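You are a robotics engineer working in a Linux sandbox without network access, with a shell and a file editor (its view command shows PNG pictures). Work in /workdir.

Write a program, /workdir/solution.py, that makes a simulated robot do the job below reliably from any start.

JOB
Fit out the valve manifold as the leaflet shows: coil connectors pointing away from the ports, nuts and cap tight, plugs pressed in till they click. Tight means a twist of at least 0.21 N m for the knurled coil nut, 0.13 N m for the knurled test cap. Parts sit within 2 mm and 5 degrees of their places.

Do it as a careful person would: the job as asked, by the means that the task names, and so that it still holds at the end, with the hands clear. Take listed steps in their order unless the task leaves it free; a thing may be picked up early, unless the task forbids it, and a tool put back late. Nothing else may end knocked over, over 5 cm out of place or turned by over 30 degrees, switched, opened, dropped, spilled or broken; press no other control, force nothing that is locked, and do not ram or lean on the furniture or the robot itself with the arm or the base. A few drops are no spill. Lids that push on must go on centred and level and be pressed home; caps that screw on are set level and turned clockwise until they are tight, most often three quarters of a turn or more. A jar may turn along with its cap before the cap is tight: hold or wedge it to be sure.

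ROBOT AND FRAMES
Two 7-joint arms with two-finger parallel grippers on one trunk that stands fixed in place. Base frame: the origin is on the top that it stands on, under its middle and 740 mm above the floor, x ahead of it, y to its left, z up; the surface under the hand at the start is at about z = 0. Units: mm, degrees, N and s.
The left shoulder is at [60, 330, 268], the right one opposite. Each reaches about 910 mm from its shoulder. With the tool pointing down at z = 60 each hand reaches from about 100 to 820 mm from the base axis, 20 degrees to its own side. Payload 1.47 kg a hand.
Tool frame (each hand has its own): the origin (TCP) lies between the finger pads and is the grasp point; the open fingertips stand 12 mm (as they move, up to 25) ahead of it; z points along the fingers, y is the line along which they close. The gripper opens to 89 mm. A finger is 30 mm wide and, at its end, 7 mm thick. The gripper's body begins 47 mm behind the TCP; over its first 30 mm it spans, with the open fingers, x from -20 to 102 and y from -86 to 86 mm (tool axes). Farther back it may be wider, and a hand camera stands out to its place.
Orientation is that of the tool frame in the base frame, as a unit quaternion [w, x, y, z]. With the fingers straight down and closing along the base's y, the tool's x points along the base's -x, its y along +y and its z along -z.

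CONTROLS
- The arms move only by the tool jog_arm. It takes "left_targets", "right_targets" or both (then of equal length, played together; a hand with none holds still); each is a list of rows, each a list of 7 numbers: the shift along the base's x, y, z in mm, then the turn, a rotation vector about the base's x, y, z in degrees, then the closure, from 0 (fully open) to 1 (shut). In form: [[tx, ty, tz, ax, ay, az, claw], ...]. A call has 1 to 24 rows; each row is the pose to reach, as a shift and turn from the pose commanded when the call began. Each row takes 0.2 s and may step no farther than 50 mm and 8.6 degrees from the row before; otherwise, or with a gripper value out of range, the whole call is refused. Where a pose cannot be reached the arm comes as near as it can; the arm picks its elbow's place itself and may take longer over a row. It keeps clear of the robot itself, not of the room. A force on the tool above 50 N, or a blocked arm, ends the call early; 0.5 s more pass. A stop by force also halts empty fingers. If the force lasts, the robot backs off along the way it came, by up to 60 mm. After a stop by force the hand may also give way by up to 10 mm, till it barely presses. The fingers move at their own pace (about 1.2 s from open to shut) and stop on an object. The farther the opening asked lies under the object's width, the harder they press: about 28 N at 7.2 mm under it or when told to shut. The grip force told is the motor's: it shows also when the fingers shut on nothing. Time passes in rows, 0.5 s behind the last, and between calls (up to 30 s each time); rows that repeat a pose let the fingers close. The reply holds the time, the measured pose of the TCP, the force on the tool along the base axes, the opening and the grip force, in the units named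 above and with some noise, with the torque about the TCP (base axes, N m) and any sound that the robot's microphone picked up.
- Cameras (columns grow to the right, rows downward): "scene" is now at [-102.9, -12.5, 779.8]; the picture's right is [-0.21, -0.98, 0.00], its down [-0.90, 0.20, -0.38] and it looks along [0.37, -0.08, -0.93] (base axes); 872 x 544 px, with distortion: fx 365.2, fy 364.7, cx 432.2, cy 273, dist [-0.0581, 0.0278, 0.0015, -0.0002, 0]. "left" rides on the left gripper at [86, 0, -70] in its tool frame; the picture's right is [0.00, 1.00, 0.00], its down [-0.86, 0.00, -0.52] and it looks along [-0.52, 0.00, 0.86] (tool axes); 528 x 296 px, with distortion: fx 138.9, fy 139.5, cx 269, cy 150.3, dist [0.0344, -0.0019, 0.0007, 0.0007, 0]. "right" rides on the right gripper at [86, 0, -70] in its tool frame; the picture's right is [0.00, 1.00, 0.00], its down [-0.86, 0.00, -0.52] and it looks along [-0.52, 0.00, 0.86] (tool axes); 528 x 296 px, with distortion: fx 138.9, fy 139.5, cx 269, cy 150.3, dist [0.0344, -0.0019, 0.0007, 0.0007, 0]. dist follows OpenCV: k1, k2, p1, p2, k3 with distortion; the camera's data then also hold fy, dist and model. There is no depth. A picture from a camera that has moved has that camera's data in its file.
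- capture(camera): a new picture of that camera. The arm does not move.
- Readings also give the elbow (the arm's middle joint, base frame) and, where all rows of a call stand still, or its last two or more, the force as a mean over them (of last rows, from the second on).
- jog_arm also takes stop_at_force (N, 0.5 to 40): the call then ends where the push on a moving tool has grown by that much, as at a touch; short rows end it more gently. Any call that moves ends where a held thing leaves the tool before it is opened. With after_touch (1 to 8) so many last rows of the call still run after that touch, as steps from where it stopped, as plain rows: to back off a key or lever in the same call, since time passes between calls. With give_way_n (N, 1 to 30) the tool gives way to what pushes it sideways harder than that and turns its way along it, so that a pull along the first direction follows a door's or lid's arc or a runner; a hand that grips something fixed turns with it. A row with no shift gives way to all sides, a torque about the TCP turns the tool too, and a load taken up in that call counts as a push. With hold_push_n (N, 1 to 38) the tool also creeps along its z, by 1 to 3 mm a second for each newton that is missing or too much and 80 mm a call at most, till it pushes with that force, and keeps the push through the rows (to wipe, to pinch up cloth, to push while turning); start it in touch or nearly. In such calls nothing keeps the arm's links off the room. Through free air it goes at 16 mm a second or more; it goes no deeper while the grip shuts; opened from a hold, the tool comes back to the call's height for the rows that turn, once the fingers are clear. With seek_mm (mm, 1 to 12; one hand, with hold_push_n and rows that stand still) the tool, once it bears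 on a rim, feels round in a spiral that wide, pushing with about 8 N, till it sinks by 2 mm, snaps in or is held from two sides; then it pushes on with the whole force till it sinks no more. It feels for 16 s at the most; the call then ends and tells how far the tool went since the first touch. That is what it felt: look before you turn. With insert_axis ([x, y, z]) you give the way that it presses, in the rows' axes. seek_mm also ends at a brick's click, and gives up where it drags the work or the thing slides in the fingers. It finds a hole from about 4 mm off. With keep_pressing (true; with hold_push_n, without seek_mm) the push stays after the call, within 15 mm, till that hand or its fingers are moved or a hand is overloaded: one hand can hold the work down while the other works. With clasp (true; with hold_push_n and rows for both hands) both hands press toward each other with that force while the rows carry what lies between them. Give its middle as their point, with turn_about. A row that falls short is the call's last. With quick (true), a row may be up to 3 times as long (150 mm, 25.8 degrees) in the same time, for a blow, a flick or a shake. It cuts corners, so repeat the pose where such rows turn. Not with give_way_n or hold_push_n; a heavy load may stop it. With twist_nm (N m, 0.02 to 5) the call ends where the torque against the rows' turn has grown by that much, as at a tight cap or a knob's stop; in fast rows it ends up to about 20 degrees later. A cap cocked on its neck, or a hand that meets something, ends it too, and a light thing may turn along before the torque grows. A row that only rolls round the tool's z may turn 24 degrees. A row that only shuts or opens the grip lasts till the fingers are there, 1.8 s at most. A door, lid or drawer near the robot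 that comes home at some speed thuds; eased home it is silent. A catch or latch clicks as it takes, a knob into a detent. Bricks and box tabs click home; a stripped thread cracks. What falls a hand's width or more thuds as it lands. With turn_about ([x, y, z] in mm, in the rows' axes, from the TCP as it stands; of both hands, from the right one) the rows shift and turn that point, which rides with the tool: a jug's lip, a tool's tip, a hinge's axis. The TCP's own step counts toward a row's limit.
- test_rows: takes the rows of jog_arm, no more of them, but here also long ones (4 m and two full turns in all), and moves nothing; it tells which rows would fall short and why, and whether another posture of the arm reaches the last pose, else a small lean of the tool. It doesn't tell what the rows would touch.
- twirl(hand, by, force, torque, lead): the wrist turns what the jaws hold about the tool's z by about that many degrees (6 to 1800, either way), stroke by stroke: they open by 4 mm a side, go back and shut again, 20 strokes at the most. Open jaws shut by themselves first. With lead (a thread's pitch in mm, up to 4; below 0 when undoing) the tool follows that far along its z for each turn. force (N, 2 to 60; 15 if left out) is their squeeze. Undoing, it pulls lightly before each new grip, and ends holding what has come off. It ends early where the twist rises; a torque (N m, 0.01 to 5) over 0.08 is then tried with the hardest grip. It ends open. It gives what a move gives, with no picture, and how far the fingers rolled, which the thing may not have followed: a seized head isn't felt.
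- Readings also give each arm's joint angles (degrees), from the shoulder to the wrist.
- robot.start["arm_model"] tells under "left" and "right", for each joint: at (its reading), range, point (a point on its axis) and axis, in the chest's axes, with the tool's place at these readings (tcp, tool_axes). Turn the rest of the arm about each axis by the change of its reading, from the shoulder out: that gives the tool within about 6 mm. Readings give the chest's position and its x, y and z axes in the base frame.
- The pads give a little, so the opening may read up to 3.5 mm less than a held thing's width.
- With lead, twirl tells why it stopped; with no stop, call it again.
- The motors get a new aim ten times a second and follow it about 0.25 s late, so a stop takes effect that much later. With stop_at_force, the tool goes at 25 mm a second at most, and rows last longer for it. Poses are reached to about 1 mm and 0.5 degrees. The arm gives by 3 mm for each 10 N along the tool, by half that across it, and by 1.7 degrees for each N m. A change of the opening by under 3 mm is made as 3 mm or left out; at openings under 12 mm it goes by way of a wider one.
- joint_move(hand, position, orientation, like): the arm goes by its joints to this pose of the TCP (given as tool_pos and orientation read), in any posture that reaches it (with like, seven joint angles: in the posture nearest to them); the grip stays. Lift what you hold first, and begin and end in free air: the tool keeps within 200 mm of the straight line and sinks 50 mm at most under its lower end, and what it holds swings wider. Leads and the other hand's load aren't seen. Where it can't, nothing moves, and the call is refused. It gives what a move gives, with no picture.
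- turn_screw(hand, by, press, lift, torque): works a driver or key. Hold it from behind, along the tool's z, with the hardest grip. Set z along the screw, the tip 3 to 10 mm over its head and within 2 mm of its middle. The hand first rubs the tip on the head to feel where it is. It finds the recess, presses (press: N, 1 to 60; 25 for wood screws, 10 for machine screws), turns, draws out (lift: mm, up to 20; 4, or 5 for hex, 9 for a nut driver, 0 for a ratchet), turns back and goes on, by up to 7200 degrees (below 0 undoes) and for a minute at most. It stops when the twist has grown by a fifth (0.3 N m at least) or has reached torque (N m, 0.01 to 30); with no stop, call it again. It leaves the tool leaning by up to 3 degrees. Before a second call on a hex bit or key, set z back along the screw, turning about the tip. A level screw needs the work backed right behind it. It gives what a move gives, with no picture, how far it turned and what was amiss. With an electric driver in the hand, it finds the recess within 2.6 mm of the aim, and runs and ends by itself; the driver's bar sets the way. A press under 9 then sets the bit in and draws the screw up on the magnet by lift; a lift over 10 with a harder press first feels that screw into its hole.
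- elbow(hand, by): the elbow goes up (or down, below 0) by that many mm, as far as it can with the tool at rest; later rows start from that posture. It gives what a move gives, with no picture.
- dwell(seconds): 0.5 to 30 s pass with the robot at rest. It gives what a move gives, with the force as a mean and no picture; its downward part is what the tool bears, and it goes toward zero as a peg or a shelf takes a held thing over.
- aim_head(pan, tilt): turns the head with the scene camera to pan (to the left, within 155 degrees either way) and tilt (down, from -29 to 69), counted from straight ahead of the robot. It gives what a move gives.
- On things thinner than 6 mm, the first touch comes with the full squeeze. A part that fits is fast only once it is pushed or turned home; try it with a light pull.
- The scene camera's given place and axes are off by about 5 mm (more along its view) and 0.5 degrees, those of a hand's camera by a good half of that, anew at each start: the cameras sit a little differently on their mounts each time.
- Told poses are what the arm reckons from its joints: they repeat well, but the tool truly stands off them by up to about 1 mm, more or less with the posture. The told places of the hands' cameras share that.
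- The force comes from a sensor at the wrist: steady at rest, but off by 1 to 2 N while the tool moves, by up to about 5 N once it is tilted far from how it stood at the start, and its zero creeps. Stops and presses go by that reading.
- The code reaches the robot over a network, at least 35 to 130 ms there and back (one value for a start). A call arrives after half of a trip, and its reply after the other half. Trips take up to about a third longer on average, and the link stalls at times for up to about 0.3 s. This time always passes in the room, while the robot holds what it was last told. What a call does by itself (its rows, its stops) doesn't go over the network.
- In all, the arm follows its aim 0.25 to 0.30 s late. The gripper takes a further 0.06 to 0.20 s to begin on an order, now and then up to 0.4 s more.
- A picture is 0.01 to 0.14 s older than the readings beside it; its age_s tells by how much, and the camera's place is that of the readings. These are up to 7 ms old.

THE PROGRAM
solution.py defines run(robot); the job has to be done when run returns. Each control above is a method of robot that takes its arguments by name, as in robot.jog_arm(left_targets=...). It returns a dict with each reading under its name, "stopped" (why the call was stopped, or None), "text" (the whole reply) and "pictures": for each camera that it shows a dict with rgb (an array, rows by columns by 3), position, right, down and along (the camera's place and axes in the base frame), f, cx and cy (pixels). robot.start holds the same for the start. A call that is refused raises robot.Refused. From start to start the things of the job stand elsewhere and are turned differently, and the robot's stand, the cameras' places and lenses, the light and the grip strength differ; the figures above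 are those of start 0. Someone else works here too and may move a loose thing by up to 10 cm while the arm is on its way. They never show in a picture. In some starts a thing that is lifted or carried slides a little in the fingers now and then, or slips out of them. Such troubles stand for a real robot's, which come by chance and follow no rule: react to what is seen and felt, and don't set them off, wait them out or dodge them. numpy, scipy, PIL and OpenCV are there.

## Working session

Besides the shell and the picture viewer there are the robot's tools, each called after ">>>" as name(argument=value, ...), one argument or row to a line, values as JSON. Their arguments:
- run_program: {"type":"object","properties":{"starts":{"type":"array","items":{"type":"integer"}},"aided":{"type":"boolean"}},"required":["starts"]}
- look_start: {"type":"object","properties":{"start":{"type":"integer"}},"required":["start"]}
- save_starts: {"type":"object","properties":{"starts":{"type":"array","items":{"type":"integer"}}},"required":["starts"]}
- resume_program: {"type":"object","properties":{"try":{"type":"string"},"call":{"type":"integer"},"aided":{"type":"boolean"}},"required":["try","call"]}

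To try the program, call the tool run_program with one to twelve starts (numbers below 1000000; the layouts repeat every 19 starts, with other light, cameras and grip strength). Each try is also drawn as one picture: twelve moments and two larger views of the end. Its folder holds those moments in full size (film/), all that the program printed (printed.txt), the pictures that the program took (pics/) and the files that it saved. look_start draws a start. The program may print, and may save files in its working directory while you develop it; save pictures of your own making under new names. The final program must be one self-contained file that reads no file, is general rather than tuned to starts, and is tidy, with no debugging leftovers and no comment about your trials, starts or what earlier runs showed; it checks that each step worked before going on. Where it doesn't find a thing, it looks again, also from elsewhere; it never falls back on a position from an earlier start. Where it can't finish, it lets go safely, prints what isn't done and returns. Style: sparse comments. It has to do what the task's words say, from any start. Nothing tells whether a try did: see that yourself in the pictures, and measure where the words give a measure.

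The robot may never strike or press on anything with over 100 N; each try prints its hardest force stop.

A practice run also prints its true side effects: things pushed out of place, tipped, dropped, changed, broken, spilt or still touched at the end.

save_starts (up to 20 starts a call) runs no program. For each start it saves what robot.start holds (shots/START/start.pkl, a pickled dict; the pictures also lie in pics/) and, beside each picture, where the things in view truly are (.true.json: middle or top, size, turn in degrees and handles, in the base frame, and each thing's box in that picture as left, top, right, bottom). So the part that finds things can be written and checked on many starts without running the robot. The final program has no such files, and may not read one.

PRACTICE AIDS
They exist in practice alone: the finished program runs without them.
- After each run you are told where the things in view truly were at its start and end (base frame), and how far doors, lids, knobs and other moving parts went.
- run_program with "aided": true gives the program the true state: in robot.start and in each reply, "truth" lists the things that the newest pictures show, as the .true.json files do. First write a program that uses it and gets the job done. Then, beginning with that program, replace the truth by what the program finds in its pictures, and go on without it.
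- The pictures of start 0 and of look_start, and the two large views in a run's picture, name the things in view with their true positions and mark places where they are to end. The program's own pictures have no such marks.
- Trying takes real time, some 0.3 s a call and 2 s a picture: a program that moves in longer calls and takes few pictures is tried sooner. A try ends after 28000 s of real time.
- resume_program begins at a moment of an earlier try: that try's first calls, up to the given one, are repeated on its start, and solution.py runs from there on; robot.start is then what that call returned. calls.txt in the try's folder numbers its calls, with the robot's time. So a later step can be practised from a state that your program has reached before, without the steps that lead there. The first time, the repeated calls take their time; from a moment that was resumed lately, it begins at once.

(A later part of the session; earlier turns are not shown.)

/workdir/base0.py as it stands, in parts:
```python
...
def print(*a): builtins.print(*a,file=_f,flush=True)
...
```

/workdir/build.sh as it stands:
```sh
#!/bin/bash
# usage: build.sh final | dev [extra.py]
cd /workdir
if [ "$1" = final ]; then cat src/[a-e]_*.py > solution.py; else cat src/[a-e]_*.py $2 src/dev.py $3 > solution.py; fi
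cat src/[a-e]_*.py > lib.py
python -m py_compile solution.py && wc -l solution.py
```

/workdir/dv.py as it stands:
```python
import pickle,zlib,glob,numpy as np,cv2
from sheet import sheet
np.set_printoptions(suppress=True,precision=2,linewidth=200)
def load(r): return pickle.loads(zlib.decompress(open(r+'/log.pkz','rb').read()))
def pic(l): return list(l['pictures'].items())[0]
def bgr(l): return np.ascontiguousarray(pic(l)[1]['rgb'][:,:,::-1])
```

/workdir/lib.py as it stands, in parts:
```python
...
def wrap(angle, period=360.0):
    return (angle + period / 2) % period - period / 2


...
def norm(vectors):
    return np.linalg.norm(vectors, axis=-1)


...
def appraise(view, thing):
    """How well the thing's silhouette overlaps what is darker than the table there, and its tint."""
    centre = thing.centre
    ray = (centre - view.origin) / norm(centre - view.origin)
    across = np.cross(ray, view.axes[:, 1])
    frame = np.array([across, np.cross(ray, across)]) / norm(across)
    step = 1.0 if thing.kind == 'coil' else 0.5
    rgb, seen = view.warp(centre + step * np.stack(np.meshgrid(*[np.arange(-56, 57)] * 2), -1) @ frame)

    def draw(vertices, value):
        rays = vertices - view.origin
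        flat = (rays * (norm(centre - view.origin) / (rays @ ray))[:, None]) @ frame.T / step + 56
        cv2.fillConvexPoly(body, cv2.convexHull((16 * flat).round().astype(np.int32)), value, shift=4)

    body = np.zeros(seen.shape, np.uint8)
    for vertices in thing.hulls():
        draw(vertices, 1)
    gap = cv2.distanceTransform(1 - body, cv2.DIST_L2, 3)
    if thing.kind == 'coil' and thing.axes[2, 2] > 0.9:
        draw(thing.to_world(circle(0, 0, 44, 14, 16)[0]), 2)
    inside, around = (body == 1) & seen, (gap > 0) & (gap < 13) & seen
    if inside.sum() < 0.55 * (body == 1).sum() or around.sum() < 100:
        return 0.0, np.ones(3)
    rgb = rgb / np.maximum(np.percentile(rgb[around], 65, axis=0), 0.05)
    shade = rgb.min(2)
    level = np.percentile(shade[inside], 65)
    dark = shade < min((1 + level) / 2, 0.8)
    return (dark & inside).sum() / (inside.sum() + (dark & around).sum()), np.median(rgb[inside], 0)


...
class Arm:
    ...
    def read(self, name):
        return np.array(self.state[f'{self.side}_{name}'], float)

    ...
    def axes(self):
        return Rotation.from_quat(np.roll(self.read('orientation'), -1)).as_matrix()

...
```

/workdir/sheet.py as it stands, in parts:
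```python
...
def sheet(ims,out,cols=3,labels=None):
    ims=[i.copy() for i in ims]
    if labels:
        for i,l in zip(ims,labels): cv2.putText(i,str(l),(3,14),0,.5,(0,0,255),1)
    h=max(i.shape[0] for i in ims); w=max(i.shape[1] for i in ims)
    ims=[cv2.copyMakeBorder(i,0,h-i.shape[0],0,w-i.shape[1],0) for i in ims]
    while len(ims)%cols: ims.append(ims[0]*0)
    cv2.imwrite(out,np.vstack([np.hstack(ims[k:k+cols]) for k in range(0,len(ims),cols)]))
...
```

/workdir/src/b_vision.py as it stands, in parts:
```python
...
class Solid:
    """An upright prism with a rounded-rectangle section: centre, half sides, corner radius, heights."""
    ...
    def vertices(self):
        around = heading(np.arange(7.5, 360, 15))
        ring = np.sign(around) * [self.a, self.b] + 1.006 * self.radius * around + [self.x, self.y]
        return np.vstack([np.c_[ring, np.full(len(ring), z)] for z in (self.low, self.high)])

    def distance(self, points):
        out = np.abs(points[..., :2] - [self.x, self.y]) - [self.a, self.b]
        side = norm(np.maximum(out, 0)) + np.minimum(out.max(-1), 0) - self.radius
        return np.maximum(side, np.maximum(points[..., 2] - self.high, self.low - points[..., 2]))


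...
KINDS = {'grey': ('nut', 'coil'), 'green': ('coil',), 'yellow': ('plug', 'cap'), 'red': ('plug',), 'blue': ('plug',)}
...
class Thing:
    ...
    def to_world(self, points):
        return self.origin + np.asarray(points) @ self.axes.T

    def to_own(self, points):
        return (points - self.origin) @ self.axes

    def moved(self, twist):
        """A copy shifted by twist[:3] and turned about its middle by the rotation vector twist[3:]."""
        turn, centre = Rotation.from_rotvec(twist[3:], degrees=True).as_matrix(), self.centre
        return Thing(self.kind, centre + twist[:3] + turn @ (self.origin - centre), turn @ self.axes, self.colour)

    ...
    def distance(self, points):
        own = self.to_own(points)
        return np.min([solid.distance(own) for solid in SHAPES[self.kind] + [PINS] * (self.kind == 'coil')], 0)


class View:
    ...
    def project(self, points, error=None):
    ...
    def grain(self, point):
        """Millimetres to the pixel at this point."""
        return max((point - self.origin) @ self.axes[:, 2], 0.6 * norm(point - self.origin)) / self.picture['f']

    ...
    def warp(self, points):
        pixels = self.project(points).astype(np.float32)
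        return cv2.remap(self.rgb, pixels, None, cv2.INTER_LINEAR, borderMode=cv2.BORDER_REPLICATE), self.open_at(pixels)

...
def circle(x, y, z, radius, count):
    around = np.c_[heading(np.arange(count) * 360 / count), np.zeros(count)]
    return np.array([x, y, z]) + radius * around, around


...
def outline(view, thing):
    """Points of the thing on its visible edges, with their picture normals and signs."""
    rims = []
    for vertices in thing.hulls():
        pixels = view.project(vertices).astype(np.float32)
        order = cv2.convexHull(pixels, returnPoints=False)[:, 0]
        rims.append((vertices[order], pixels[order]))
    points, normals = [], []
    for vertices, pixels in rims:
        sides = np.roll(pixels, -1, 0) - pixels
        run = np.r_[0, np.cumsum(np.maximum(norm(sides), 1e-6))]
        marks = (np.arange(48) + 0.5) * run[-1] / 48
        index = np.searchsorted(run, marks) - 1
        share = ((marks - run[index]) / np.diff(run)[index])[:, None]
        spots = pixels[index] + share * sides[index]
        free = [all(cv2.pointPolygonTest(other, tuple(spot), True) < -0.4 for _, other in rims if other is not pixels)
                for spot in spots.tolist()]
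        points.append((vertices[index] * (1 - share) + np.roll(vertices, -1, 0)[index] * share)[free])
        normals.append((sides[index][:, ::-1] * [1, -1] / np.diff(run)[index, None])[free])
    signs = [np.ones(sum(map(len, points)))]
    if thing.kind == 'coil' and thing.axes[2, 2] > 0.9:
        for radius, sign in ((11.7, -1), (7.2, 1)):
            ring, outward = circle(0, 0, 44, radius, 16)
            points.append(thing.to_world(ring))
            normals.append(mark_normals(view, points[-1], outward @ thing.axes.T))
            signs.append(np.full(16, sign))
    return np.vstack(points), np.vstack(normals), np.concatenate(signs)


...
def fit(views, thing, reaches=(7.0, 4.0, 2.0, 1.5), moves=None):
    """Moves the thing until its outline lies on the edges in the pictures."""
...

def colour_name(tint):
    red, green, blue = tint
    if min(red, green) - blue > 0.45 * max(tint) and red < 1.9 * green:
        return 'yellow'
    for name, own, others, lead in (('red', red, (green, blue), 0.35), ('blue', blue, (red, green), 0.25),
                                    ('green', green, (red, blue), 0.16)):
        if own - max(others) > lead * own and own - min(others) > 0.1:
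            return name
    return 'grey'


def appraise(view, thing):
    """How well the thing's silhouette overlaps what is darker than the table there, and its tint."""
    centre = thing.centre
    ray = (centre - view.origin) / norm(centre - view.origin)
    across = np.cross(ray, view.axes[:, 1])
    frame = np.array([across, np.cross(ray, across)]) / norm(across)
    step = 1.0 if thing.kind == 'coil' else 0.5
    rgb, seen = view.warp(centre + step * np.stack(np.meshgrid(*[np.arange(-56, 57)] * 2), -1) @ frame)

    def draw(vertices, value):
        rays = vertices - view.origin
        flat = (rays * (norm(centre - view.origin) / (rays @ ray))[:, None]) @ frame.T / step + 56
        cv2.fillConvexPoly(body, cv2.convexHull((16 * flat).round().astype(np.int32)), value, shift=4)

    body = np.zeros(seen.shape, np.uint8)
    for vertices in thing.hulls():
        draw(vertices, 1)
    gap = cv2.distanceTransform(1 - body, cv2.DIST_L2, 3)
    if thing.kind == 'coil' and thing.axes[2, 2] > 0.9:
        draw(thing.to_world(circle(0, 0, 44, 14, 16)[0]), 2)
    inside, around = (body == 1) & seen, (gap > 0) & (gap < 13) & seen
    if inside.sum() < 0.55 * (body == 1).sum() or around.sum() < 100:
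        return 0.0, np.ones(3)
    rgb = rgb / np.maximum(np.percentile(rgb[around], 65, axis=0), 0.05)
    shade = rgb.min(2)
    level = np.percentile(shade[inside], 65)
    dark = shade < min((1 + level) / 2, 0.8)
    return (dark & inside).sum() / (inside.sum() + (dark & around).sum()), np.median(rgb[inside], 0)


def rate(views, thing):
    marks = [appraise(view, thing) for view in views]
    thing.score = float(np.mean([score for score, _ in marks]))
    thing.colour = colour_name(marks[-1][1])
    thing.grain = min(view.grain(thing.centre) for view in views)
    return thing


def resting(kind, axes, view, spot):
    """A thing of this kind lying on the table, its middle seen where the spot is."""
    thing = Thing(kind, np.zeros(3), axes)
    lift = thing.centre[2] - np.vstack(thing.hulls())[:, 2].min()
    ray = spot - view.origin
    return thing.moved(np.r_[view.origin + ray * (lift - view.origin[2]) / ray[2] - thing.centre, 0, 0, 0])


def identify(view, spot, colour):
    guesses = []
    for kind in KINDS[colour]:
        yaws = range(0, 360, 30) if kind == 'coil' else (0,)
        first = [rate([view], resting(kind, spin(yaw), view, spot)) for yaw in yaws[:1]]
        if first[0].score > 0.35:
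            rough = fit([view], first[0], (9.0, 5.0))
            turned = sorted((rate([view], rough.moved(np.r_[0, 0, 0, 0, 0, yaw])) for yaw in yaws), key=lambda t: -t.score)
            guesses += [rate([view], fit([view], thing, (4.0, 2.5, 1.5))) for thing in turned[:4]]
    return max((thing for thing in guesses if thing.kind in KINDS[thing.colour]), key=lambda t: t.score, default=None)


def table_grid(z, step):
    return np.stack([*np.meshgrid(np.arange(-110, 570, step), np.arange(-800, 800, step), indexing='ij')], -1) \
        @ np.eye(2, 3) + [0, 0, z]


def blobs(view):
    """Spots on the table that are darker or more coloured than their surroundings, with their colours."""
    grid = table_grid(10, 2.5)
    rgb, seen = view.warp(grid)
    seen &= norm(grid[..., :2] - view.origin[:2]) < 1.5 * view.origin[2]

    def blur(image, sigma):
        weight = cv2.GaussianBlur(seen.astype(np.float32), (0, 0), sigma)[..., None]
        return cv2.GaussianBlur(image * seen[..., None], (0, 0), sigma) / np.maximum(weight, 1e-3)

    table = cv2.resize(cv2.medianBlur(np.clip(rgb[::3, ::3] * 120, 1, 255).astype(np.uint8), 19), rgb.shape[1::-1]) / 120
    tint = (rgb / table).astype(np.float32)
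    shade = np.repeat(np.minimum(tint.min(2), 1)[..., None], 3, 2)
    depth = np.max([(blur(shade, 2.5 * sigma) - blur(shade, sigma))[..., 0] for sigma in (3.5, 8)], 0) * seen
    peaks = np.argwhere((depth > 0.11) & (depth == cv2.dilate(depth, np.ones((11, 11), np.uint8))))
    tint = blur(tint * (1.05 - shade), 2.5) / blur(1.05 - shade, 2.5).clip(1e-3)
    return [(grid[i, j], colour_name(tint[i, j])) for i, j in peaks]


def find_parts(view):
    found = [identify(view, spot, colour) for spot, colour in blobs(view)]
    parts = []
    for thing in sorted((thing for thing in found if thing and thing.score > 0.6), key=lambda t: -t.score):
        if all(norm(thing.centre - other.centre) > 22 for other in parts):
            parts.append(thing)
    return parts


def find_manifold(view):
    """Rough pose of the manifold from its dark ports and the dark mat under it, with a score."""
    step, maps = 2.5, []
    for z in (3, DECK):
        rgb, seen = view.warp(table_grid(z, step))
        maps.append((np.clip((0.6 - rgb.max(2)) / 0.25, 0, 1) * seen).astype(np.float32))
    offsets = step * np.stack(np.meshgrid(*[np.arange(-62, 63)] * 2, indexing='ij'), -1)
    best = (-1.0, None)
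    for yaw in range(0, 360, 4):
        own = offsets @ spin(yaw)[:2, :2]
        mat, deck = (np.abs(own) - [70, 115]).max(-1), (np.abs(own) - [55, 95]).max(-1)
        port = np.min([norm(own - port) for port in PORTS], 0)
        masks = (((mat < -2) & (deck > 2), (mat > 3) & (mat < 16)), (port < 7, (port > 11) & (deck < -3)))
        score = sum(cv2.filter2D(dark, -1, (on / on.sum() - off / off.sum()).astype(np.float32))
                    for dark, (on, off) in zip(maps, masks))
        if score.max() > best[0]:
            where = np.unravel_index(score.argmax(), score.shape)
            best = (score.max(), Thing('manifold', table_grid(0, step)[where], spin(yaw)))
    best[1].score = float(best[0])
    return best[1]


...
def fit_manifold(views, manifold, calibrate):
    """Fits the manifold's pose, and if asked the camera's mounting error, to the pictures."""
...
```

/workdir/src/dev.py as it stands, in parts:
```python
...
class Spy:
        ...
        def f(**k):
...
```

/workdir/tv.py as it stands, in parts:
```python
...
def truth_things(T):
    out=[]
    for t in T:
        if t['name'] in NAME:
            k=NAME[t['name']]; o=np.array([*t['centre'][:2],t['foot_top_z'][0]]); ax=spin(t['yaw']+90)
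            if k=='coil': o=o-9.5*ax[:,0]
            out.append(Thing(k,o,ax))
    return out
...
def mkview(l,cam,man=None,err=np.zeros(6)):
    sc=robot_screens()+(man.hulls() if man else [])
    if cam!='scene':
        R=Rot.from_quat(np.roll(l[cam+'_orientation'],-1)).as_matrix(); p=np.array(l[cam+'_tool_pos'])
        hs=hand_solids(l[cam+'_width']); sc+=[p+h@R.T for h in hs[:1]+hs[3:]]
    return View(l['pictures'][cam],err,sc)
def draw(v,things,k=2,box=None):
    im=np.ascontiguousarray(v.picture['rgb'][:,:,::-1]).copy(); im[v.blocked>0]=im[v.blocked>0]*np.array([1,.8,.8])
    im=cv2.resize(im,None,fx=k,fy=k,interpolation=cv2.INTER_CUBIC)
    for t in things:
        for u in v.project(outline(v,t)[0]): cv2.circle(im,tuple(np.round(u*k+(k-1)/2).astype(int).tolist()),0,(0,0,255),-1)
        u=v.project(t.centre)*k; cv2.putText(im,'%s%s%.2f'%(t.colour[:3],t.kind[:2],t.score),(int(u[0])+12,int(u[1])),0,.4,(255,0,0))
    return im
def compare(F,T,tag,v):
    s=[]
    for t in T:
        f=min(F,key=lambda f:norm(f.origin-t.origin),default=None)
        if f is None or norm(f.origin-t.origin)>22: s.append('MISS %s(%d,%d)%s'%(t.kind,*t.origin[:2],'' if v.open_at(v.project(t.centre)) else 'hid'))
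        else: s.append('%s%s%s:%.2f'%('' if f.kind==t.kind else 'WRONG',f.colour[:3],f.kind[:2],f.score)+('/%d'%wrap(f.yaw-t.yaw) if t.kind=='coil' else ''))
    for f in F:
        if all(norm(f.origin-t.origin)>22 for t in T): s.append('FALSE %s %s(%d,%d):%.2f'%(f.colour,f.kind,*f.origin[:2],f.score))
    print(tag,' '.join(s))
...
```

```bash
cd /workdir; python - <<'E'
import re
s=open('src/b_vision.py').read()
a=s.index('def colour_name'); b=s.index('def appraise')
s=s[:a]+'''def colour_name(tint):
    red, green, blue = tint / max(tint)
    leads = {'red': red - green - 0.3, 'yellow': min(red, green) - blue - 0.2,
             'blue': blue - max(red, green) - 0.16, 'green': green - max(red, blue) - 0.08}
    return next((name for name, lead in leads.items() if lead > 0), 'grey')


'''+s[b:]
a=s.index('def identify'); b=s.index('def table_grid')
s=s[:a]+'''def identify(view, spot, kinds):
    guesses = []
    for kind in kinds:
        first = rate([view], resting(kind, np.eye(3), view, spot))
        if first.score < 0.4 or kind not in KINDS[first.colour]:
            continue
        starts = [first]
        if kind == 'coil':
            starts = [fit([view], first.moved(np.r_[0, 0, 0, 0, 0, yaw]), (9.0, 6.0, 4.0)) for yaw in (0, 45)]
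            start = max(starts, key=lambda thing: rate([view], thing).score)
            starts = [start.moved(np.r_[0, 0, 0, 0, 0, yaw]) for yaw in (0, 90, 180, 270)]
        guesses += [rate([view], fit([view], thing, (5.0, 3.0, 1.5))) for thing in starts]
    return max(guesses, key=lambda thing: thing.score, default=None)


'''+s[b:]
a=s.index('def blobs'); b=s.index('def find_manifold')
s=s[:a]+'''def blobs(view):
    """Spots that are darker than the table around them, each with the kinds that its size allows."""
    grid = table_grid(10, 2.5)
    rgb, seen = view.warp(grid)
    seen &= norm(grid[..., :2] - view.origin[:2]) < 1.5 * view.origin[2]
    coarse = np.clip(rgb[::3, ::3] * 120, 1, 255).astype(np.uint8)
    coarse[~seen[::3, ::3]] = np.median(coarse[seen[::3, ::3]], 0) if seen.sum() > 99 else 120
    table = cv2.resize(cv2.medianBlur(coarse, 25), rgb.shape[1::-1]) / 120
    dark = (np.clip((0.9 - (rgb / table).min(2)) / 0.18, 0, 1) * seen).astype(np.float32)
    spots = []
    for sigma, window, kinds in ((3.2, 9, ('nut', 'cap', 'plug')), (7.5, 19, ('coil',))):
        if 'coil' in kinds:
            dark = cv2.morphologyEx(dark, cv2.MORPH_CLOSE, np.ones((5, 5), np.uint8))
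        depth = cv2.GaussianBlur(dark, (0, 0), sigma) - cv2.GaussianBlur(dark, (0, 0), 2.5 * sigma)
        peaks = (depth > 0.27) & (depth == cv2.dilate(depth, np.ones((window, window), np.uint8)))
        spots += [(spot, kinds) for spot in grid[peaks]]
    return spots


def find_parts(view):
    found = [identify(view, spot, kinds) for spot, kinds in blobs(view)]
    parts = []
    for thing in sorted((thing for thing in found if thing and thing.score > 0.6), key=lambda thing: -thing.score):
        if all(other.distance(thing.centre) > 4 and thing.distance(other.centre) > 4 for other in parts):
            parts.append(thing)
    return parts


'''+s[b:]
open('src/b_vision.py','w').write(s)
E
./build.sh final >/dev/null; sed -i 's/f.colour\[:3\],f.kind/f.colour[:4],f.kind/; s/t.colour\[:3\]/t.colour[:4]/' tv.py; python tv.py | grep -v man
```

```text
   greyco:0.80/43 greeco:0.73/-1 greyco:0.86/175 greynu:0.88 greynu:0.89 greynu:0.90 yellca:0.89 redpl:0.92 bluepl:0.90 yellpl:0.91 yellpl:0.87 FALSE grey coil(387,655):0.65 FALSE grey nut(548,7):0.65 FALSE grey nut(573,110):0.64 FALSE grey coil(278,657):0.64 FALSE grey nut(-56,655):0.61 FALSE grey nut(521,-86):0.61
   greyco:0.91/2 greeco:0.67/-1 greyco:0.81/-174 greynu:0.86 greynu:0.87 greynu:0.85 WRONGyellpl:0.84 redpl:0.83 bluepl:0.92 yellpl:0.88 yellpl:0.84 FALSE grey nut(56,734):0.69 FALSE grey coil(386,660):0.65 FALSE grey nut(575,21):0.65 FALSE grey nut(540,-135):0.64 FALSE grey nut(251,657):0.62 FALSE grey nut(-67,-21):0.62 FALSE grey nut(309,654):0.61 FALSE grey nut(538,-70):0.61
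   greyco:0.68/34 greeco:0.74/0 greyco:0.88/-3 greynu:0.90 greynu:0.87 greynu:0.89 yellca:0.92 redpl:0.83 MISS plug(104,-11)hid yellpl:0.87 yellpl:0.88 FALSE grey nut(572,-74):0.69 FALSE grey coil(388,663):0.65 FALSE grey nut(549,31):0.65 FALSE grey nut(242,659):0.62
   greyco:0.76/3 greeco:0.83/5 greyco:0.71/-16 greynu:0.90 greynu:0.82 greynu:0.90 yellca:0.87 redpl:0.91 bluepl:0.90 yellpl:0.93 yellpl:0.91 FALSE grey nut(572,-23):0.79 FALSE grey nut(578,-92):0.79 FALSE green nut(581,-142):0.78 FALSE grey nut(541,80):0.65 FALSE grey nut(522,-77):0.64 FALSE grey nut(525,-192):0.63 FALSE grey nut(57,537):0.62 FALSE grey coil(418,777):0.62 FALSE grey nut(394,754):0.61
   MISS coil(222,440) greeco:0.62/156 greyco:0.89/-3 greynu:0.91 greynu:0.89 greynu:0.89 MISS cap(286,414) redpl:0.90 bluepl:0.93 MISS plug(77,-36)hid yellpl:0.92 FALSE grey nut(574,125):0.79 FALSE grey nut(564,193):0.77 FALSE green nut(578,74):0.76 FALSE grey nut(530,292):0.64 FALSE grey nut(515,130):0.63 FALSE grey nut(549,402):0.62 FALSE grey coil(519,376):0.61 FALSE grey nut(507,191):0.61
   greyco:0.84/-2 greeco:0.77/0 greyco:0.80/-36 greynu:0.88 greynu:0.86 greynu:0.90 yellca:0.85 redpl:0.93 MISS plug(113,-15)hid yellpl:0.92 yellpl:0.92 FALSE grey coil(411,774):0.66 FALSE grey nut(560,58):0.64 FALSE grey nut(529,-100):0.63 FALSE grey nut(524,-216):0.63 FALSE grey nut(392,759):0.61 FALSE grey nut(575,108):0.60 FALSE grey nut(526,-35):0.60
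   greyco:0.74/5 MISS coil(245,609) greyco:0.70/6 greynu:0.89 greynu:0.85 greynu:0.84 MISS cap(337,446) redpl:0.87 MISS plug(81,-50)hid yellpl:0.89 WRONGyellca:0.82 FALSE grey nut(562,160):0.81 FALSE grey nut(561,259):0.79 FALSE grey nut(547,326):0.78 FALSE grey nut(569,412):0.75 FALSE grey nut(515,422):0.64 FALSE grey nut(506,139):0.63 FALSE grey nut(536,535):0.62
   greyco:0.85/-1 greeco:0.80/1 greyco:0.88/171 greynu:0.83 greynu:0.90 greynu:0.91 yellca:0.90 redpl:0.95 bluepl:0.91 yellpl:0.92 yellpl:0.90 FALSE grey nut(576,-282):0.81 FALSE grey nut(573,-211):0.78 FALSE grey coil(479,707):0.66 FALSE grey nut(487,732):0.64 FALSE grey nut(521,-256):0.64 FALSE grey coil(366,561):0.63 FALSE grey nut(293,551):0.63 FALSE grey nut(549,-102):0.62 FALSE grey nut(528,741):0.61
   MISS coil(232,-317) MISS coil(255,305) greyco:0.79/-3 MISS nut(309,-474) greynu:0.85 greynu:0.85 yellca:0.91 redpl:0.87 bluepl:0.89 yellpl:0.90 yellpl:0.86 FALSE grey nut(572,-238):0.83 FALSE grey nut(568,-168):0.79 FALSE green coil(240,281):0.69 FALSE grey nut(545,-62):0.66 FALSE grey coil(208,-316):0.65 FALSE grey nut(516,-214):0.64 FALSE grey nut(513,-150):0.63 FALSE grey nut(515,-328):0.63 FALSE grey nut(573,35):0.61 FALSE blue nut(165,651):0.60
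   greyco:0.82/70 greeco:0.70/0 greyco:0.87/173 greynu:0.90 greynu:0.87 greynu:0.88 yellca:0.91 redpl:0.89 MISS plug(108,-14)hid yellpl:0.91 yellpl:0.93 FALSE grey nut(-48,753):0.67 FALSE grey nut(569,256):0.64 FALSE grey nut(545,94):0.63 FALSE grey nut(393,750):0.62 FALSE grey coil(427,792):0.61
   greyco:0.88/-1 greeco:0.75/0 greyco:0.88/177 greynu:0.91 greynu:0.92 greynu:0.86 yellca:0.82 redpl:0.91 bluepl:0.94 yellpl:0.90 yellpl:0.90 FALSE grey coil(472,782):0.68 FALSE grey coil(386,666):0.65 FALSE grey nut(539,-124):0.63 FALSE grey nut(-65,19):0.62 FALSE grey nut(227,657):0.62
   greyco:0.86/179 greeco:0.89/-1 MISS coil(220,459)hid greynu:0.91 greynu:0.86 greynu:0.89 yellca:0.92 redpl:0.95 bluepl:0.94 yellpl:0.93 yellpl:0.92 FALSE grey coil(409,776):0.67 FALSE grey nut(559,199):0.65 FALSE grey nut(-58,768):0.64 FALSE grey nut(538,37):0.63
   greyco:0.85/174 greeco:0.68/35 greyco:0.89/-1 greynu:0.85 greynu:0.89 greynu:0.87 yellca:0.89 MISS plug(115,16)hid bluepl:0.92 yellpl:0.93 yellpl:0.91 FALSE grey nut(556,139):0.65 FALSE grey nut(531,-20):0.64 FALSE grey coil(417,776):0.61 FALSE grey nut(567,190):0.61 FALSE grey nut(393,747):0.60
   greyco:0.81/107 greyco:0.71/3 greynu:0.81 greynu:0.81 greynu:0.84 yellca:0.90 redpl:0.90 bluepl:0.85 yellpl:0.94 yellpl:0.86 FALSE green nut(579,101):0.78 FALSE grey nut(577,150):0.73 FALSE grey nut(520,41):0.64 FALSE grey nut(570,218):0.64 FALSE grey nut(552,317):0.64 FALSE grey nut(520,218):0.60
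   greyco:0.91/-4 greeco:0.71/1 MISS coil(102,-3)hid greynu:0.94 greynu:0.90 greynu:0.91 yellca:0.89 redpl:0.92 bluepl:0.94 yellpl:0.88 yellpl:0.88 FALSE grey coil(408,744):0.66 FALSE grey nut(550,168):0.65 FALSE grey nut(572,275):0.64 FALSE grey nut(524,71):0.61 FALSE grey coil(429,780):0.61 FALSE grey nut(532,10):0.61 FALSE grey nut(-48,747):0.61
   greyco:0.69/-150 greeco:0.70/56 greyco:0.91/-177 MISS nut(84,-32)hid greynu:0.86 greynu:0.90 yellca:0.83 redpl:0.93 bluepl:0.91 yellpl:0.85 MISS plug(118,25)hid
   MISS coil(246,374) greeco:0.83/-87 MISS coil(174,502)hid greynu:0.86 greynu:0.87 greynu:0.87 yellca:0.91 redpl:0.88 bluepl:0.93 yellpl:0.89 yellpl:0.86 FALSE grey nut(566,-36):0.78 FALSE grey nut(558,34):0.76 FALSE grey nut(531,139):0.65 FALSE grey nut(558,245):0.65 FALSE grey nut(509,-22):0.64 FALSE grey nut(502,42):0.62 FALSE grey nut(542,190):0.61
   greyco:0.84/0 greeco:0.72/-96 greyco:0.84/166 MISS nut(125,-1)hid greynu:0.85 greynu:0.86 yellca:0.88 redpl:0.88 bluepl:0.92 yellpl:0.90 yellpl:0.89 FALSE grey nut(565,-147):0.79 FALSE grey nut(559,-76):0.77 FALSE grey coil(385,659):0.65 FALSE grey nut(536,28):0.65 FALSE grey nut(503,-64):0.63 FALSE grey nut(508,-247):0.61 FALSE grey nut(244,652):0.61 FALSE grey nut(301,652):0.61
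   greyco:0.65/-29 greyco:0.64/-16 greyco:0.77/13 greynu:0.88 greynu:0.89 MISS nut(162,153) yellca:0.88 redpl:0.89 bluepl:0.95 yellpl:0.89 yellpl:0.88 FALSE grey nut(572,50):0.79 FALSE grey nut(572,120):0.77 FALSE grey nut(556,222):0.65 FALSE grey nut(503,-53):0.64 FALSE grey nut(517,124):0.62 FALSE grey nut(511,63):0.61 FALSE grey coil(562,305):0.60
```

```bash
cd /workdir; python - <<'E'
s=open('src/b_vision.py').read()
a=s.index('def identify'); b=s.index('def table_grid')
s=s[:a]+'''def under_ring(view, coil):
    """The coil moved so that its bright top ring lies on the best such ring nearby."""
    offsets = np.stack(np.meshgrid(*[np.arange(-44.0, 45)] * 2), -1)
    shade = view.warp(coil.to_world([0, 0, 44]) + offsets @ np.eye(2, 3))[0].min(2)
    radius = norm(offsets[24:-24, 24:-24])
    ring, bore, body = (cv2.filter2D(shade, -1, (mask / mask.sum()).astype(np.float32))
                        for mask in (abs(radius - 9.5) < 2, radius < 5, abs(radius - 16) < 2))
    contrast = (2 * ring - bore - body - np.maximum(bore, body)) - 9 * (norm(offsets) > 26)
    return coil.moved(np.r_[offsets.reshape(-1, 2)[contrast.argmax()], 0, 0, 0, 0])


def identify(view, spot, kinds):
    guesses = []
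    for kind in kinds:
        first = rate([view], resting(kind, np.eye(3), view, spot))
        if first.score < 0.4 or kind not in KINDS[first.colour]:
            continue
        starts = [first]
        if kind == 'coil':
            first = under_ring(view, first)
            starts = [rate([view], first.moved(np.r_[0, 0, 0, 0, 0, yaw])) for yaw in range(0, 360, 18)]
            starts = sorted(starts, key=lambda thing: -thing.score)[:4]
        guesses += [rate([view], fit([view], thing, (5.0, 3.0, 1.5))) for thing in starts]
    return max(guesses, key=lambda thing: thing.score, default=None)


'''+s[b:]
s=s.replace('''    if thing.kind == 'coil' and thing.axes[2, 2] > 0.9:
        draw(thing.to_world(circle(0, 0, 44, 14, 16)[0]), 2)
    inside, around = (body == 1) & seen, (gap > 0) & (gap < 13) & seen''','''    if thing.kind == 'coil':
        draw(thing.to_world(circle(0, 0, 44, 12.5 + view.grain(centre), 16)[0]), 2)
        if thing.to_own(view.origin)[0] > 27:
            draw(thing.to_world(Solid(29, 0, 2, 11, 0, 12, 35).vertices()), 2)
    inside, around = (body == 1) & seen, (body == 0) & (gap < 13) & seen''')
s=s.replace("dark = shade < min((1 + level) / 2, 0.8)","dark = shade < min((1 + level) / 2, 0.82)")
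open('src/b_vision.py','w').write(s)
E
./build.sh final >/dev/null; cat > t5.py <<'E'
from tv import *
ims=[]
for s in range(19):
    st=pickle.load(open(f'shots/{s}/start.pkl','rb')); T=json.load(open(f'shots/{s}/pics/000_scene.true.json'))['things']
    tm=[t for t in T if t['name']=='valve manifold']
    v=mkview(st,'scene',Thing('manifold',np.r_[tm[0]['centre'][:2],0]))
    F=[identify(v,sp,k) for sp,k in blobs(v) if k==('coil',)]; F=[f for f in F if f and f.score>.6]
    TT=[t for t in truth_things(T) if t.kind=='coil']
    compare(F,TT,s,v)
    im=draw(v,F,4)
    for t in TT:
        u=(v.project(t.centre)*4).astype(int); ims.append(im[u[1]-70:u[1]+70,u[0]-70:u[0]+70])
sheet(ims,'v/a.png',10)
E
python t5.py
```

```text
0 greyco:0.88/0 greeco:0.74/-1 greyco:0.86/175
1 greyco:0.91/2 greeco:0.68/-1 greyco:0.80/-173 FALSE grey coil(387,660):0.65
2 greyco:0.72/1 greeco:0.75/0 greyco:0.88/-3 FALSE grey coil(390,667):0.64
3 greyco:0.78/3 greeco:0.88/-86 greyco:0.73/-6 FALSE grey coil(426,794):0.61
4 MISS coil(222,440) greeco:0.69/-3 greyco:0.90/-4
5 greyco:0.85/50 greeco:0.78/0 greyco:0.76/1 FALSE grey coil(420,794):0.63
6 greyco:0.74/5 MISS coil(245,609) greyco:0.71/7
7 greyco:0.84/-1 greeco:0.81/24 greyco:0.90/173 FALSE grey coil(470,698):0.65
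8 MISS coil(232,-317) greeco:0.62/-4 greyco:0.80/-3
9 greyco:0.80/23 greeco:0.70/0 greyco:0.86/172 FALSE grey coil(434,802):0.61
10 greyco:0.88/174 greeco:0.76/0 greyco:0.88/177 FALSE grey coil(383,669):0.65
11 greyco:0.87/179 greeco:0.91/177 MISS coil(220,459)hid FALSE grey coil(422,801):0.61
12 greyco:0.84/175 greeco:0.72/0 greyco:0.89/-1 FALSE grey coil(438,808):0.61
13 greyco:0.81/-31 greyco:0.73/-2
14 greyco:0.90/-4 greeco:0.70/0 MISS coil(102,-3)hid FALSE grey coil(-41,801):0.60 FALSE grey coil(406,747):0.66 FALSE grey coil(439,795):0.60
15 greyco:0.70/5 greeco:0.73/-3 greyco:0.92/-175
16 MISS coil(246,374) greeco:0.86/-88 MISS coil(174,502)hid
17 greyco:0.84/0 greeco:0.73/-86 greyco:0.85/169
18 greyco:0.74/0 greeco:0.68/0 greyco:0.81/0
```

View /workdir/v/a.png

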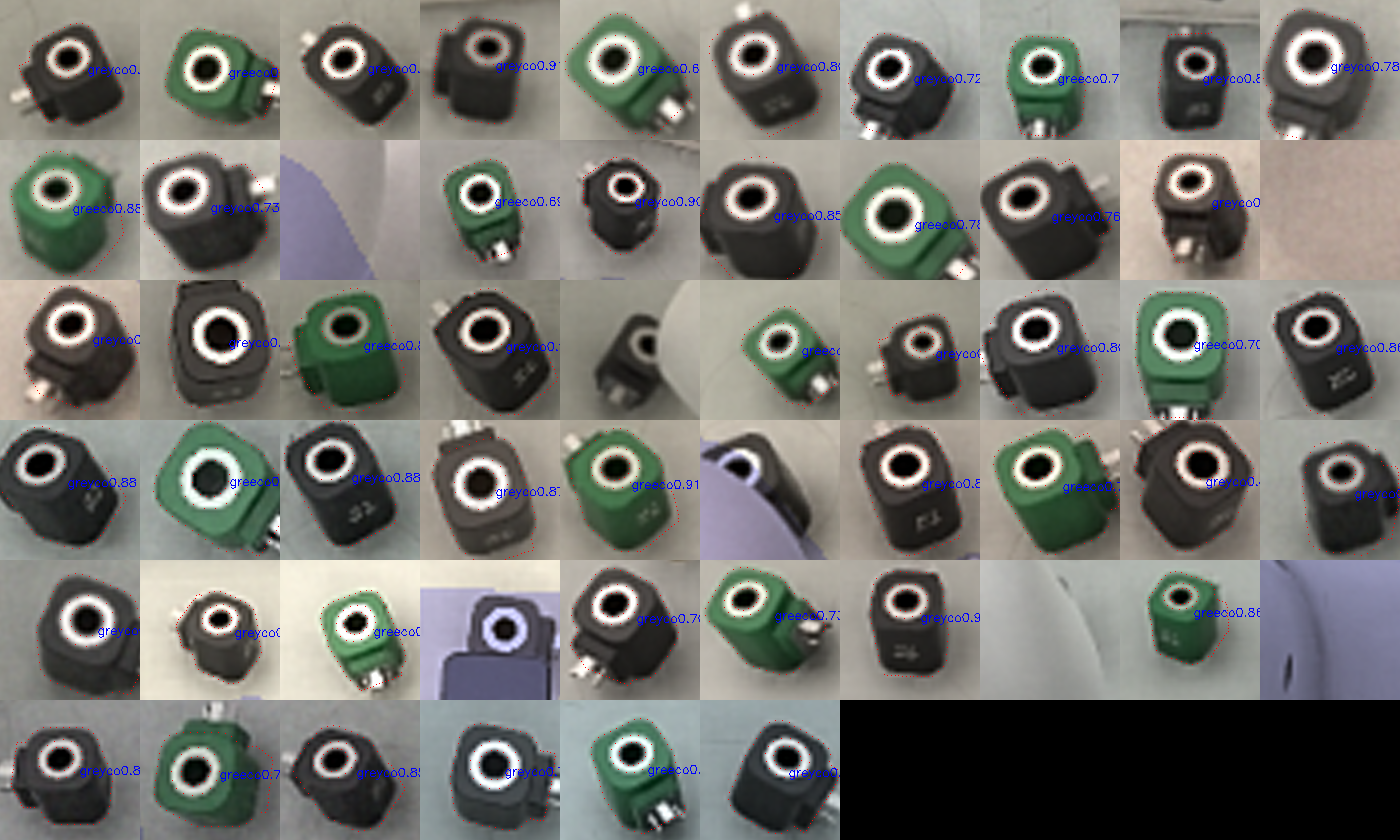

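```bash
cd /workdir; cat > t6.py <<'E'
from tv import *
import inspect
src=inspect.getsource(appraise).replace("    return (dark & inside)","    global DBG; DBG=(rgb,body,dark,inside,around)\n    return (dark & inside)")
exec(src,lib.__dict__)
ims=[]
for s in (0,1,2,10,12,17):
    st=pickle.load(open(f'shots/{s}/start.pkl','rb')); T=json.load(open(f'shots/{s}/pics/000_scene.true.json'))['things']
    v=mkview(st,'scene')
    for t in [t for t in truth_things(T) if t.kind=='coil']:
        f=fit([v],under_ring(v,t),(3,2,1.5)); sc,_=lib.appraise(v,f); rgb,body,dark,inside,around=lib.DBG
        a=np.clip(rgb[:,:,::-1]*170,0,255).astype('u1'); b=np.dstack([inside*255,dark*255,around*160]).astype('u1')
        im=cv2.resize(np.hstack([a,b]),None,fx=1.6,fy=1.6,interpolation=0); cv2.putText(im,'%.2f %.0f'%(sc,wrap(f.yaw-t.yaw)),(5,15),0,.5,(0,0,255)); ims.append(im)
sheet(ims,'v/a.png',4)
E
python t6.py
```

```text
(no output)
```

View /workdir/v/a.png

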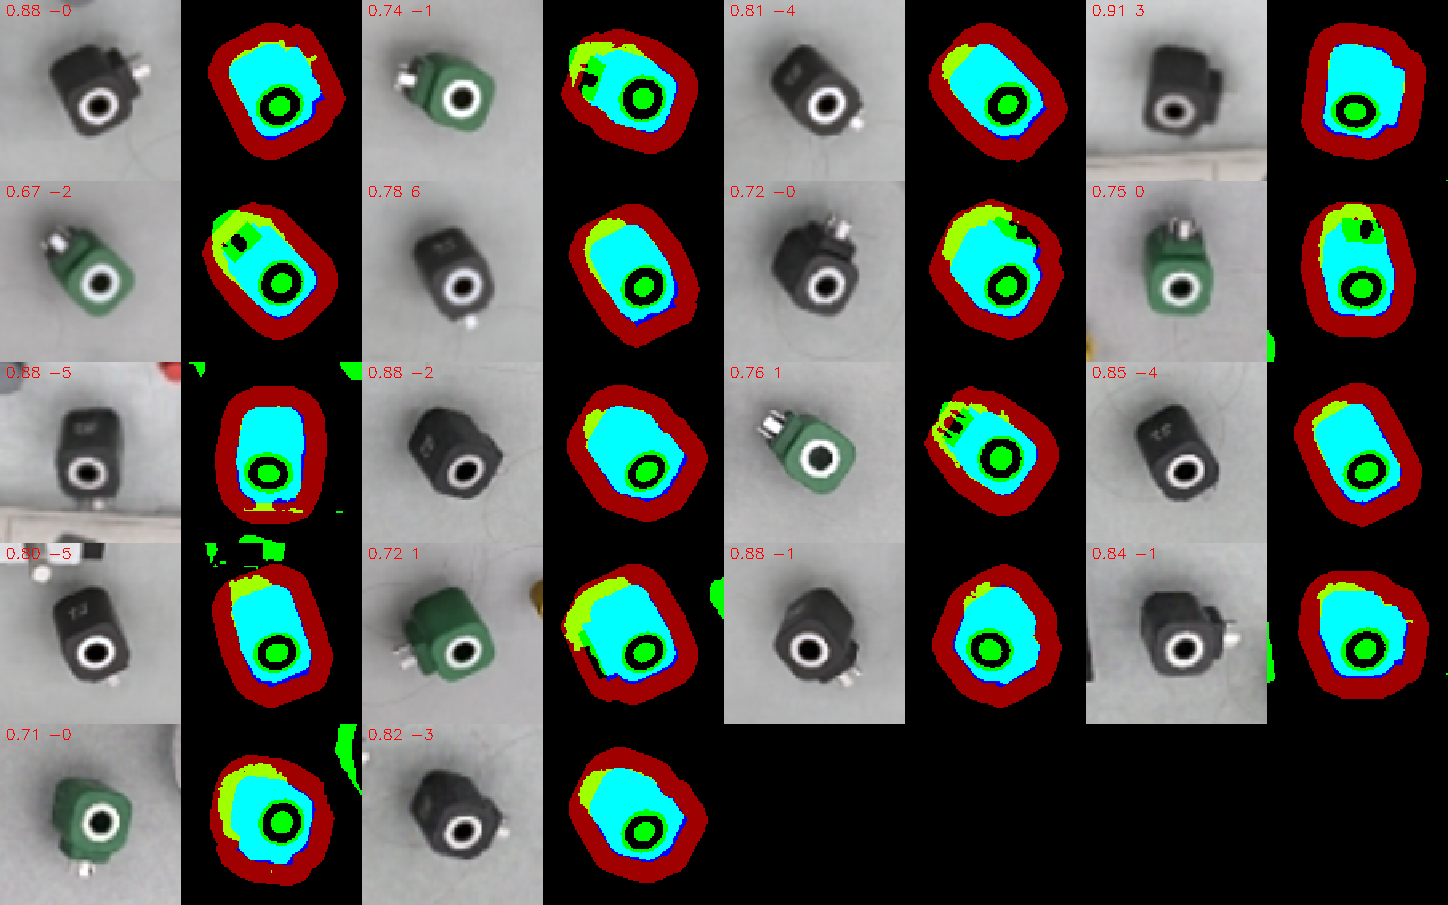

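```bash
cd /workdir; python - <<'E'
s=open('src/b_vision.py').read()
s=s.replace('''    level = np.percentile(shade[inside], 65)
    dark = shade < min((1 + level) / 2, 0.82)''','''    level = np.percentile(shade[inside], 70)
    dark = shade < min(level + 0.08 if thing.kind == 'coil' else (1 + level) / 2, 0.82)''')
s=s.replace("Solid(29, 0, 2, 11, 0, 12, 35)","Solid(32, 0, 5, 10, 0, 13, 34)").replace("        if thing.to_own(view.origin)[0] > 27:\n            draw","        if thing.to_own(view.origin)[0] > 27:\n            draw")
open('src/b_vision.py','w').write(s)
E
./build.sh final >/dev/null; python t5.py; cat > t7.py <<'E'
from tv import *
import sys
for r in sys.argv[1:]:
    L=load(r); tm=[t for l in L for t in l['truth'] if t['name']=='valve manifold'][0]
    man=Thing('manifold',np.r_[tm['centre'][:2],0]); TT={}
    for l in L:
        for t in truth_things(l['truth']): TT[tuple(t.origin.round())]=t
    TT=list(TT.values())
    for cam in ('left','right'):
        V=[mkview(l,cam) for l in L if cam in l['pictures'] and l[cam+'_tool_pos'][2]<200]
        t=time.time(); m,e=fit_manifold(V,man.moved(np.r_[6,-7,0,0,0,1]),True); print(r,cam,'man',m.origin-man.origin,round(m.yaw,2),m.score,'err',e,'%.1fs'%(time.time()-t))
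        for sub in (V[:4],V[4:],V[::2]):
            m2,e2=fit_manifold(sub,man.moved(np.r_[-6,7,0,0,0,-1]),True); print('      sub',m2.origin-m.origin,e2-e)
        for i,l in enumerate(L):
            if cam in l['pictures']:
                v=mkview(l,cam,m,e); F=[f for f in find_parts(v) if f.score>.68 and f.origin[0]<535]; s=[]
                for f in F:
                    t=min(TT,key=lambda t:norm(f.origin-t.origin)); d=norm(f.origin-t.origin)
                    s.append(('FALSE %s(%d,%d):%.2f'%(f.kind,*f.origin[:2],f.score)) if d>22 else '%s%s:%.2f/%.0f'%('' if f.kind==t.kind else 'WRONG',f.kind[:2],f.score,d)+('/y%d'%wrap(f.yaw-t.yaw) if f.kind=='coil' else ''))
                print('  ',i,' '.join(s))
E
python t7.py runs/016_start6 runs/016_start14
```

```text
0 greyco:0.84/0 greeco:0.85/-1 greyco:0.82/172
1 greyco:0.78/4 greeco:0.84/-3 greyco:0.83/-174 FALSE grey coil(387,660):0.63 FALSE grey coil(565,109):0.60
2 greyco:0.85/1 greeco:0.82/0 greyco:0.78/174 FALSE grey coil(390,667):0.63
3 greyco:0.84/3 greeco:0.82/-50 greyco:0.83/-6 FALSE grey coil(426,794):0.60
4 MISS coil(222,440) greeco:0.82/0 greyco:0.81/84
5 greyco:0.85/-1 greeco:0.89/-1 greyco:0.87/1 FALSE grey coil(420,794):0.63
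6 greyco:0.80/5 MISS coil(245,609) greyco:0.83/7 FALSE grey coil(-74,2):0.61
7 greyco:0.83/0 greeco:0.84/1 greyco:0.85/173 FALSE grey coil(470,698):0.65
8 greyco:0.68/-1 greeco:0.75/-4 greyco:0.78/-3
9 greyco:0.85/1 greeco:0.85/0 greyco:0.79/-8 FALSE grey coil(434,802):0.61 FALSE grey coil(581,-15):0.61
10 greyco:0.87/167 greeco:0.91/0 greyco:0.84/-3 FALSE grey coil(383,669):0.65
11 greyco:0.87/0 greeco:0.87/168 MISS coil(220,459)hid FALSE grey coil(423,803):0.61
12 greyco:0.83/173 greeco:0.85/0 greyco:0.82/-1 FALSE grey coil(438,808):0.61
13 greyco:0.78/0 greyco:0.83/-2
14 greyco:0.82/84 greeco:0.82/12 MISS coil(102,-3)hid FALSE grey coil(-41,801):0.60 FALSE grey coil(406,747):0.66 FALSE grey coil(439,795):0.60
15 greyco:0.87/5 greeco:0.81/-3 greyco:0.81/-176
16 MISS coil(246,374) greeco:0.84/-174 MISS coil(174,502)hid
17 greyco:0.84/8 greeco:0.86/0 greyco:0.85/92
18 greyco:0.87/0 greeco:0.78/0 greyco:0.84/0 FALSE grey coil(538,-51):0.61
runs/016_start6 left man [ 0.29 -1.    0.  ] 0.01 128.42857142857142 err [-0.51  1.9  -5.71 -0.21  0.26  0.21] 0.4s
      sub [-0.07 -0.04  0.  ] [-0.05  0.01 -0.19 -0.    0.02 -0.04]
      sub [-0.13 -0.17  0.  ] [ 0.23 -0.1   0.15 -0.03 -0.03 -0.07]
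      sub [0.2  0.01 0.  ] [-0.37  0.03  0.19  0.02  0.04  0.03]
   1 ca:0.87/3 co:0.81/1/y3 co:0.80/1/y-5 co:0.78/1/y6
   2 ca:0.93/1 WRONGca:0.90/0 pl:0.90/1 co:0.83/1/y1 co:0.80/2/y174 co:0.78/1/y7
   3 pl:0.91/1 pl:0.91/1 nu:0.91/1 WRONGca:0.89/4 ca:0.89/2 nu:0.88/0 nu:0.86/0 pl:0.86/1 co:0.78/0/y40 co:0.75/14/y125
   4 pl:0.89/2 WRONGpl:0.84/3 co:0.84/1/y-1 FALSE nut(534,300):0.79
   5 nu:0.94/1 WRONGca:0.87/4 ca:0.86/0 FALSE nut(483,250):0.82 nu:0.78/7
   6 pl:0.94/1 WRONGca:0.92/3 ca:0.83/1 FALSE nut(500,273):0.73
   7 pl:0.94/1 nu:0.91/2 pl:0.87/2 nu:0.86/1 ca:0.84/1
   8 WRONGca:0.95/1 WRONGpl:0.82/3
   9 pl:0.93/0 WRONGca:0.86/3 nu:0.83/2 WRONGpl:0.82/3
   10 WRONGca:0.86/3 nu:0.85/5 WRONGpl:0.84/3
runs/016_start6 right man [0.25 0.12 0.  ] -0.37 129.0 err [ 1.48  0.34 -1.83 -0.01 -0.04 -0.11] 0.5s
      sub [0.04 0.06 0.  ] [ 0.04  0.05  0.07  0.01 -0.    0.02]
      sub [-0.03  0.02  0.  ] [ 0.05  0.18 -0.08  0.06 -0.02  0.01]
      sub [ 0.05 -0.03  0.  ] [ 0.21  0.18 -0.01  0.03 -0.04 -0.02]
   11 FALSE nut(334,-426):0.71
   12 pl:0.86/3
   13 pl:0.91/2 pl:0.90/2 nu:0.89/2 pl:0.89/2 nu:0.88/3
   14 nu:0.93/2 pl:0.91/1 ca:0.90/1 FALSE nut(484,251):0.75
   15 pl:0.93/1 WRONGca:0.91/3 ca:0.88/1 co:0.85/3/y-75 nu:0.83/1 FALSE nut(474,304):0.71
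   16 pl:0.96/1 ca:0.93/2 pl:0.92/2 nu:0.84/2
   17 pl:0.93/1 pl:0.90/1 ca:0.90/1 co:0.85/2/y-126 WRONGca:0.85/4 FALSE nut(503,116):0.71
   18 pl:0.91/0 ca:0.91/2 nu:0.72/0
   19 WRONGca:0.97/2 pl:0.92/1
   20 pl:0.94/1 ca:0.93/2 WRONGca:0.89/3 nu:0.85/2
runs/016_start14 left man [-0.64  0.36  0.  ] 0.29 163.14285714285714 err [ 0.55 -1.88 -9.2  -0.38  0.12  0.05] 0.5s
      sub [-0.09  0.07  0.  ] [-0.15 -0.17 -0.25 -0.05  0.03  0.02]
      sub [-0.   -0.28  0.  ] [-0.45 -0.2   0.11  0.03  0.12  0.07]
      sub [0.02 0.01 0.  ] [-0.05  0.11 -0.07  0.    0.02  0.02]
   1 
   2 ca:0.90/3 nu:0.88/4 co:0.83/1/y-170 FALSE coil(519,219):0.69
   3 pl:0.93/3 nu:0.89/1 pl:0.82/6 WRONGpl:0.81/1 co:0.80/2/y0 co:0.80/3/y162 co:0.79/1/y34 nu:0.78/2
   4 pl:0.94/2 pl:0.92/3 pl:0.88/2 WRONGpl:0.86/3 co:0.84/2/y0 co:0.83/2/y-23 nu:0.78/0
   5 pl:0.93/2 co:0.88/2/y0 nu:0.88/2 WRONGpl:0.84/1 pl:0.81/6 co:0.78/3/y-1 co:0.78/2/y-173
   6 nu:0.96/1 pl:0.95/2 pl:0.91/4 pl:0.87/4 co:0.86/2/y-170 pl:0.86/5 co:0.84/8/y172 WRONGpl:0.83/1 co:0.81/3/y-88
   7 co:0.89/2/y45 nu:0.86/1 pl:0.84/5 co:0.82/2/y-3 pl:0.82/1 pl:0.80/0 co:0.78/3/y59 pl:0.76/2
   8 nu:0.89/1 pl:0.85/1 co:0.83/2/y-174 co:0.83/2/y25 ca:0.79/3
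   9 nu:0.95/1 pl:0.95/1 pl:0.94/2 pl:0.93/2 co:0.89/10/y136 pl:0.84/5 co:0.83/3/y8 co:0.77/3/y6
   10 pl:0.88/2 WRONGpl:0.84/3 nu:0.83/1 co:0.79/1/y12 co:0.78/2/y-6
runs/016_start14 right man [0.08 1.42 0.  ] 0.06 161.42857142857142 err [ 4.77  0.59  0.48 -0.26  0.17 -0.05] 0.5s
      sub [0.06 0.08 0.  ] [-0.29  0.09 -0.18  0.    0.06  0.04]
      sub [-0.15  0.    0.  ] [ 0.08 -0.08  0.07 -0.02 -0.05  0.06]
      sub [-0.   -0.01  0.  ] [ 0.09  0.24  0.18  0.06 -0.02  0.08]
   11 nu:0.86/0
   12 pl:0.89/1 nu:0.85/0 nu:0.81/4 nu:0.76/4
   13 pl:0.93/3 nu:0.88/1 ca:0.86/5 pl:0.85/1 pl:0.84/5 nu:0.83/2 co:0.81/2/y-46 co:0.80/4/y9 pl:0.80/3 nu:0.79/2
   14 pl:0.96/2 pl:0.94/4 pl:0.91/3 nu:0.90/5 co:0.89/2/y63 nu:0.87/2 WRONGpl:0.86/0 co:0.81/3/y3 co:0.79/3/y-1
   15 pl:0.95/3 ca:0.94/1 nu:0.94/2 co:0.85/1/y-168 co:0.82/5/y70 pl:0.82/1 co:0.81/2/y21
   16 nu:0.92/4 pl:0.91/4 nu:0.86/1 pl:0.84/1 co:0.84/1/y-3 pl:0.83/1 co:0.80/1/y96
   17 pl:0.95/5 pl:0.94/3 pl:0.91/5 ca:0.88/3 co:0.88/2/y-1 pl:0.85/2 co:0.83/2/y-14 nu:0.82/1
   18 pl:0.94/3 pl:0.90/3 ca:0.84/2 co:0.84/2/y-3 pl:0.83/1 co:0.82/1/y102 nu:0.82/0
   19 nu:0.86/1 co:0.82/1/y8 co:0.79/1/y-179 FALSE nut(527,69):0.72
   20 nu:0.97/1 pl:0.95/3 pl:0.91/5 pl:0.91/4 pl:0.90/4 co:0.85/2/y-175 WRONGpl:0.84/0 WRONGnu:0.82/6
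```

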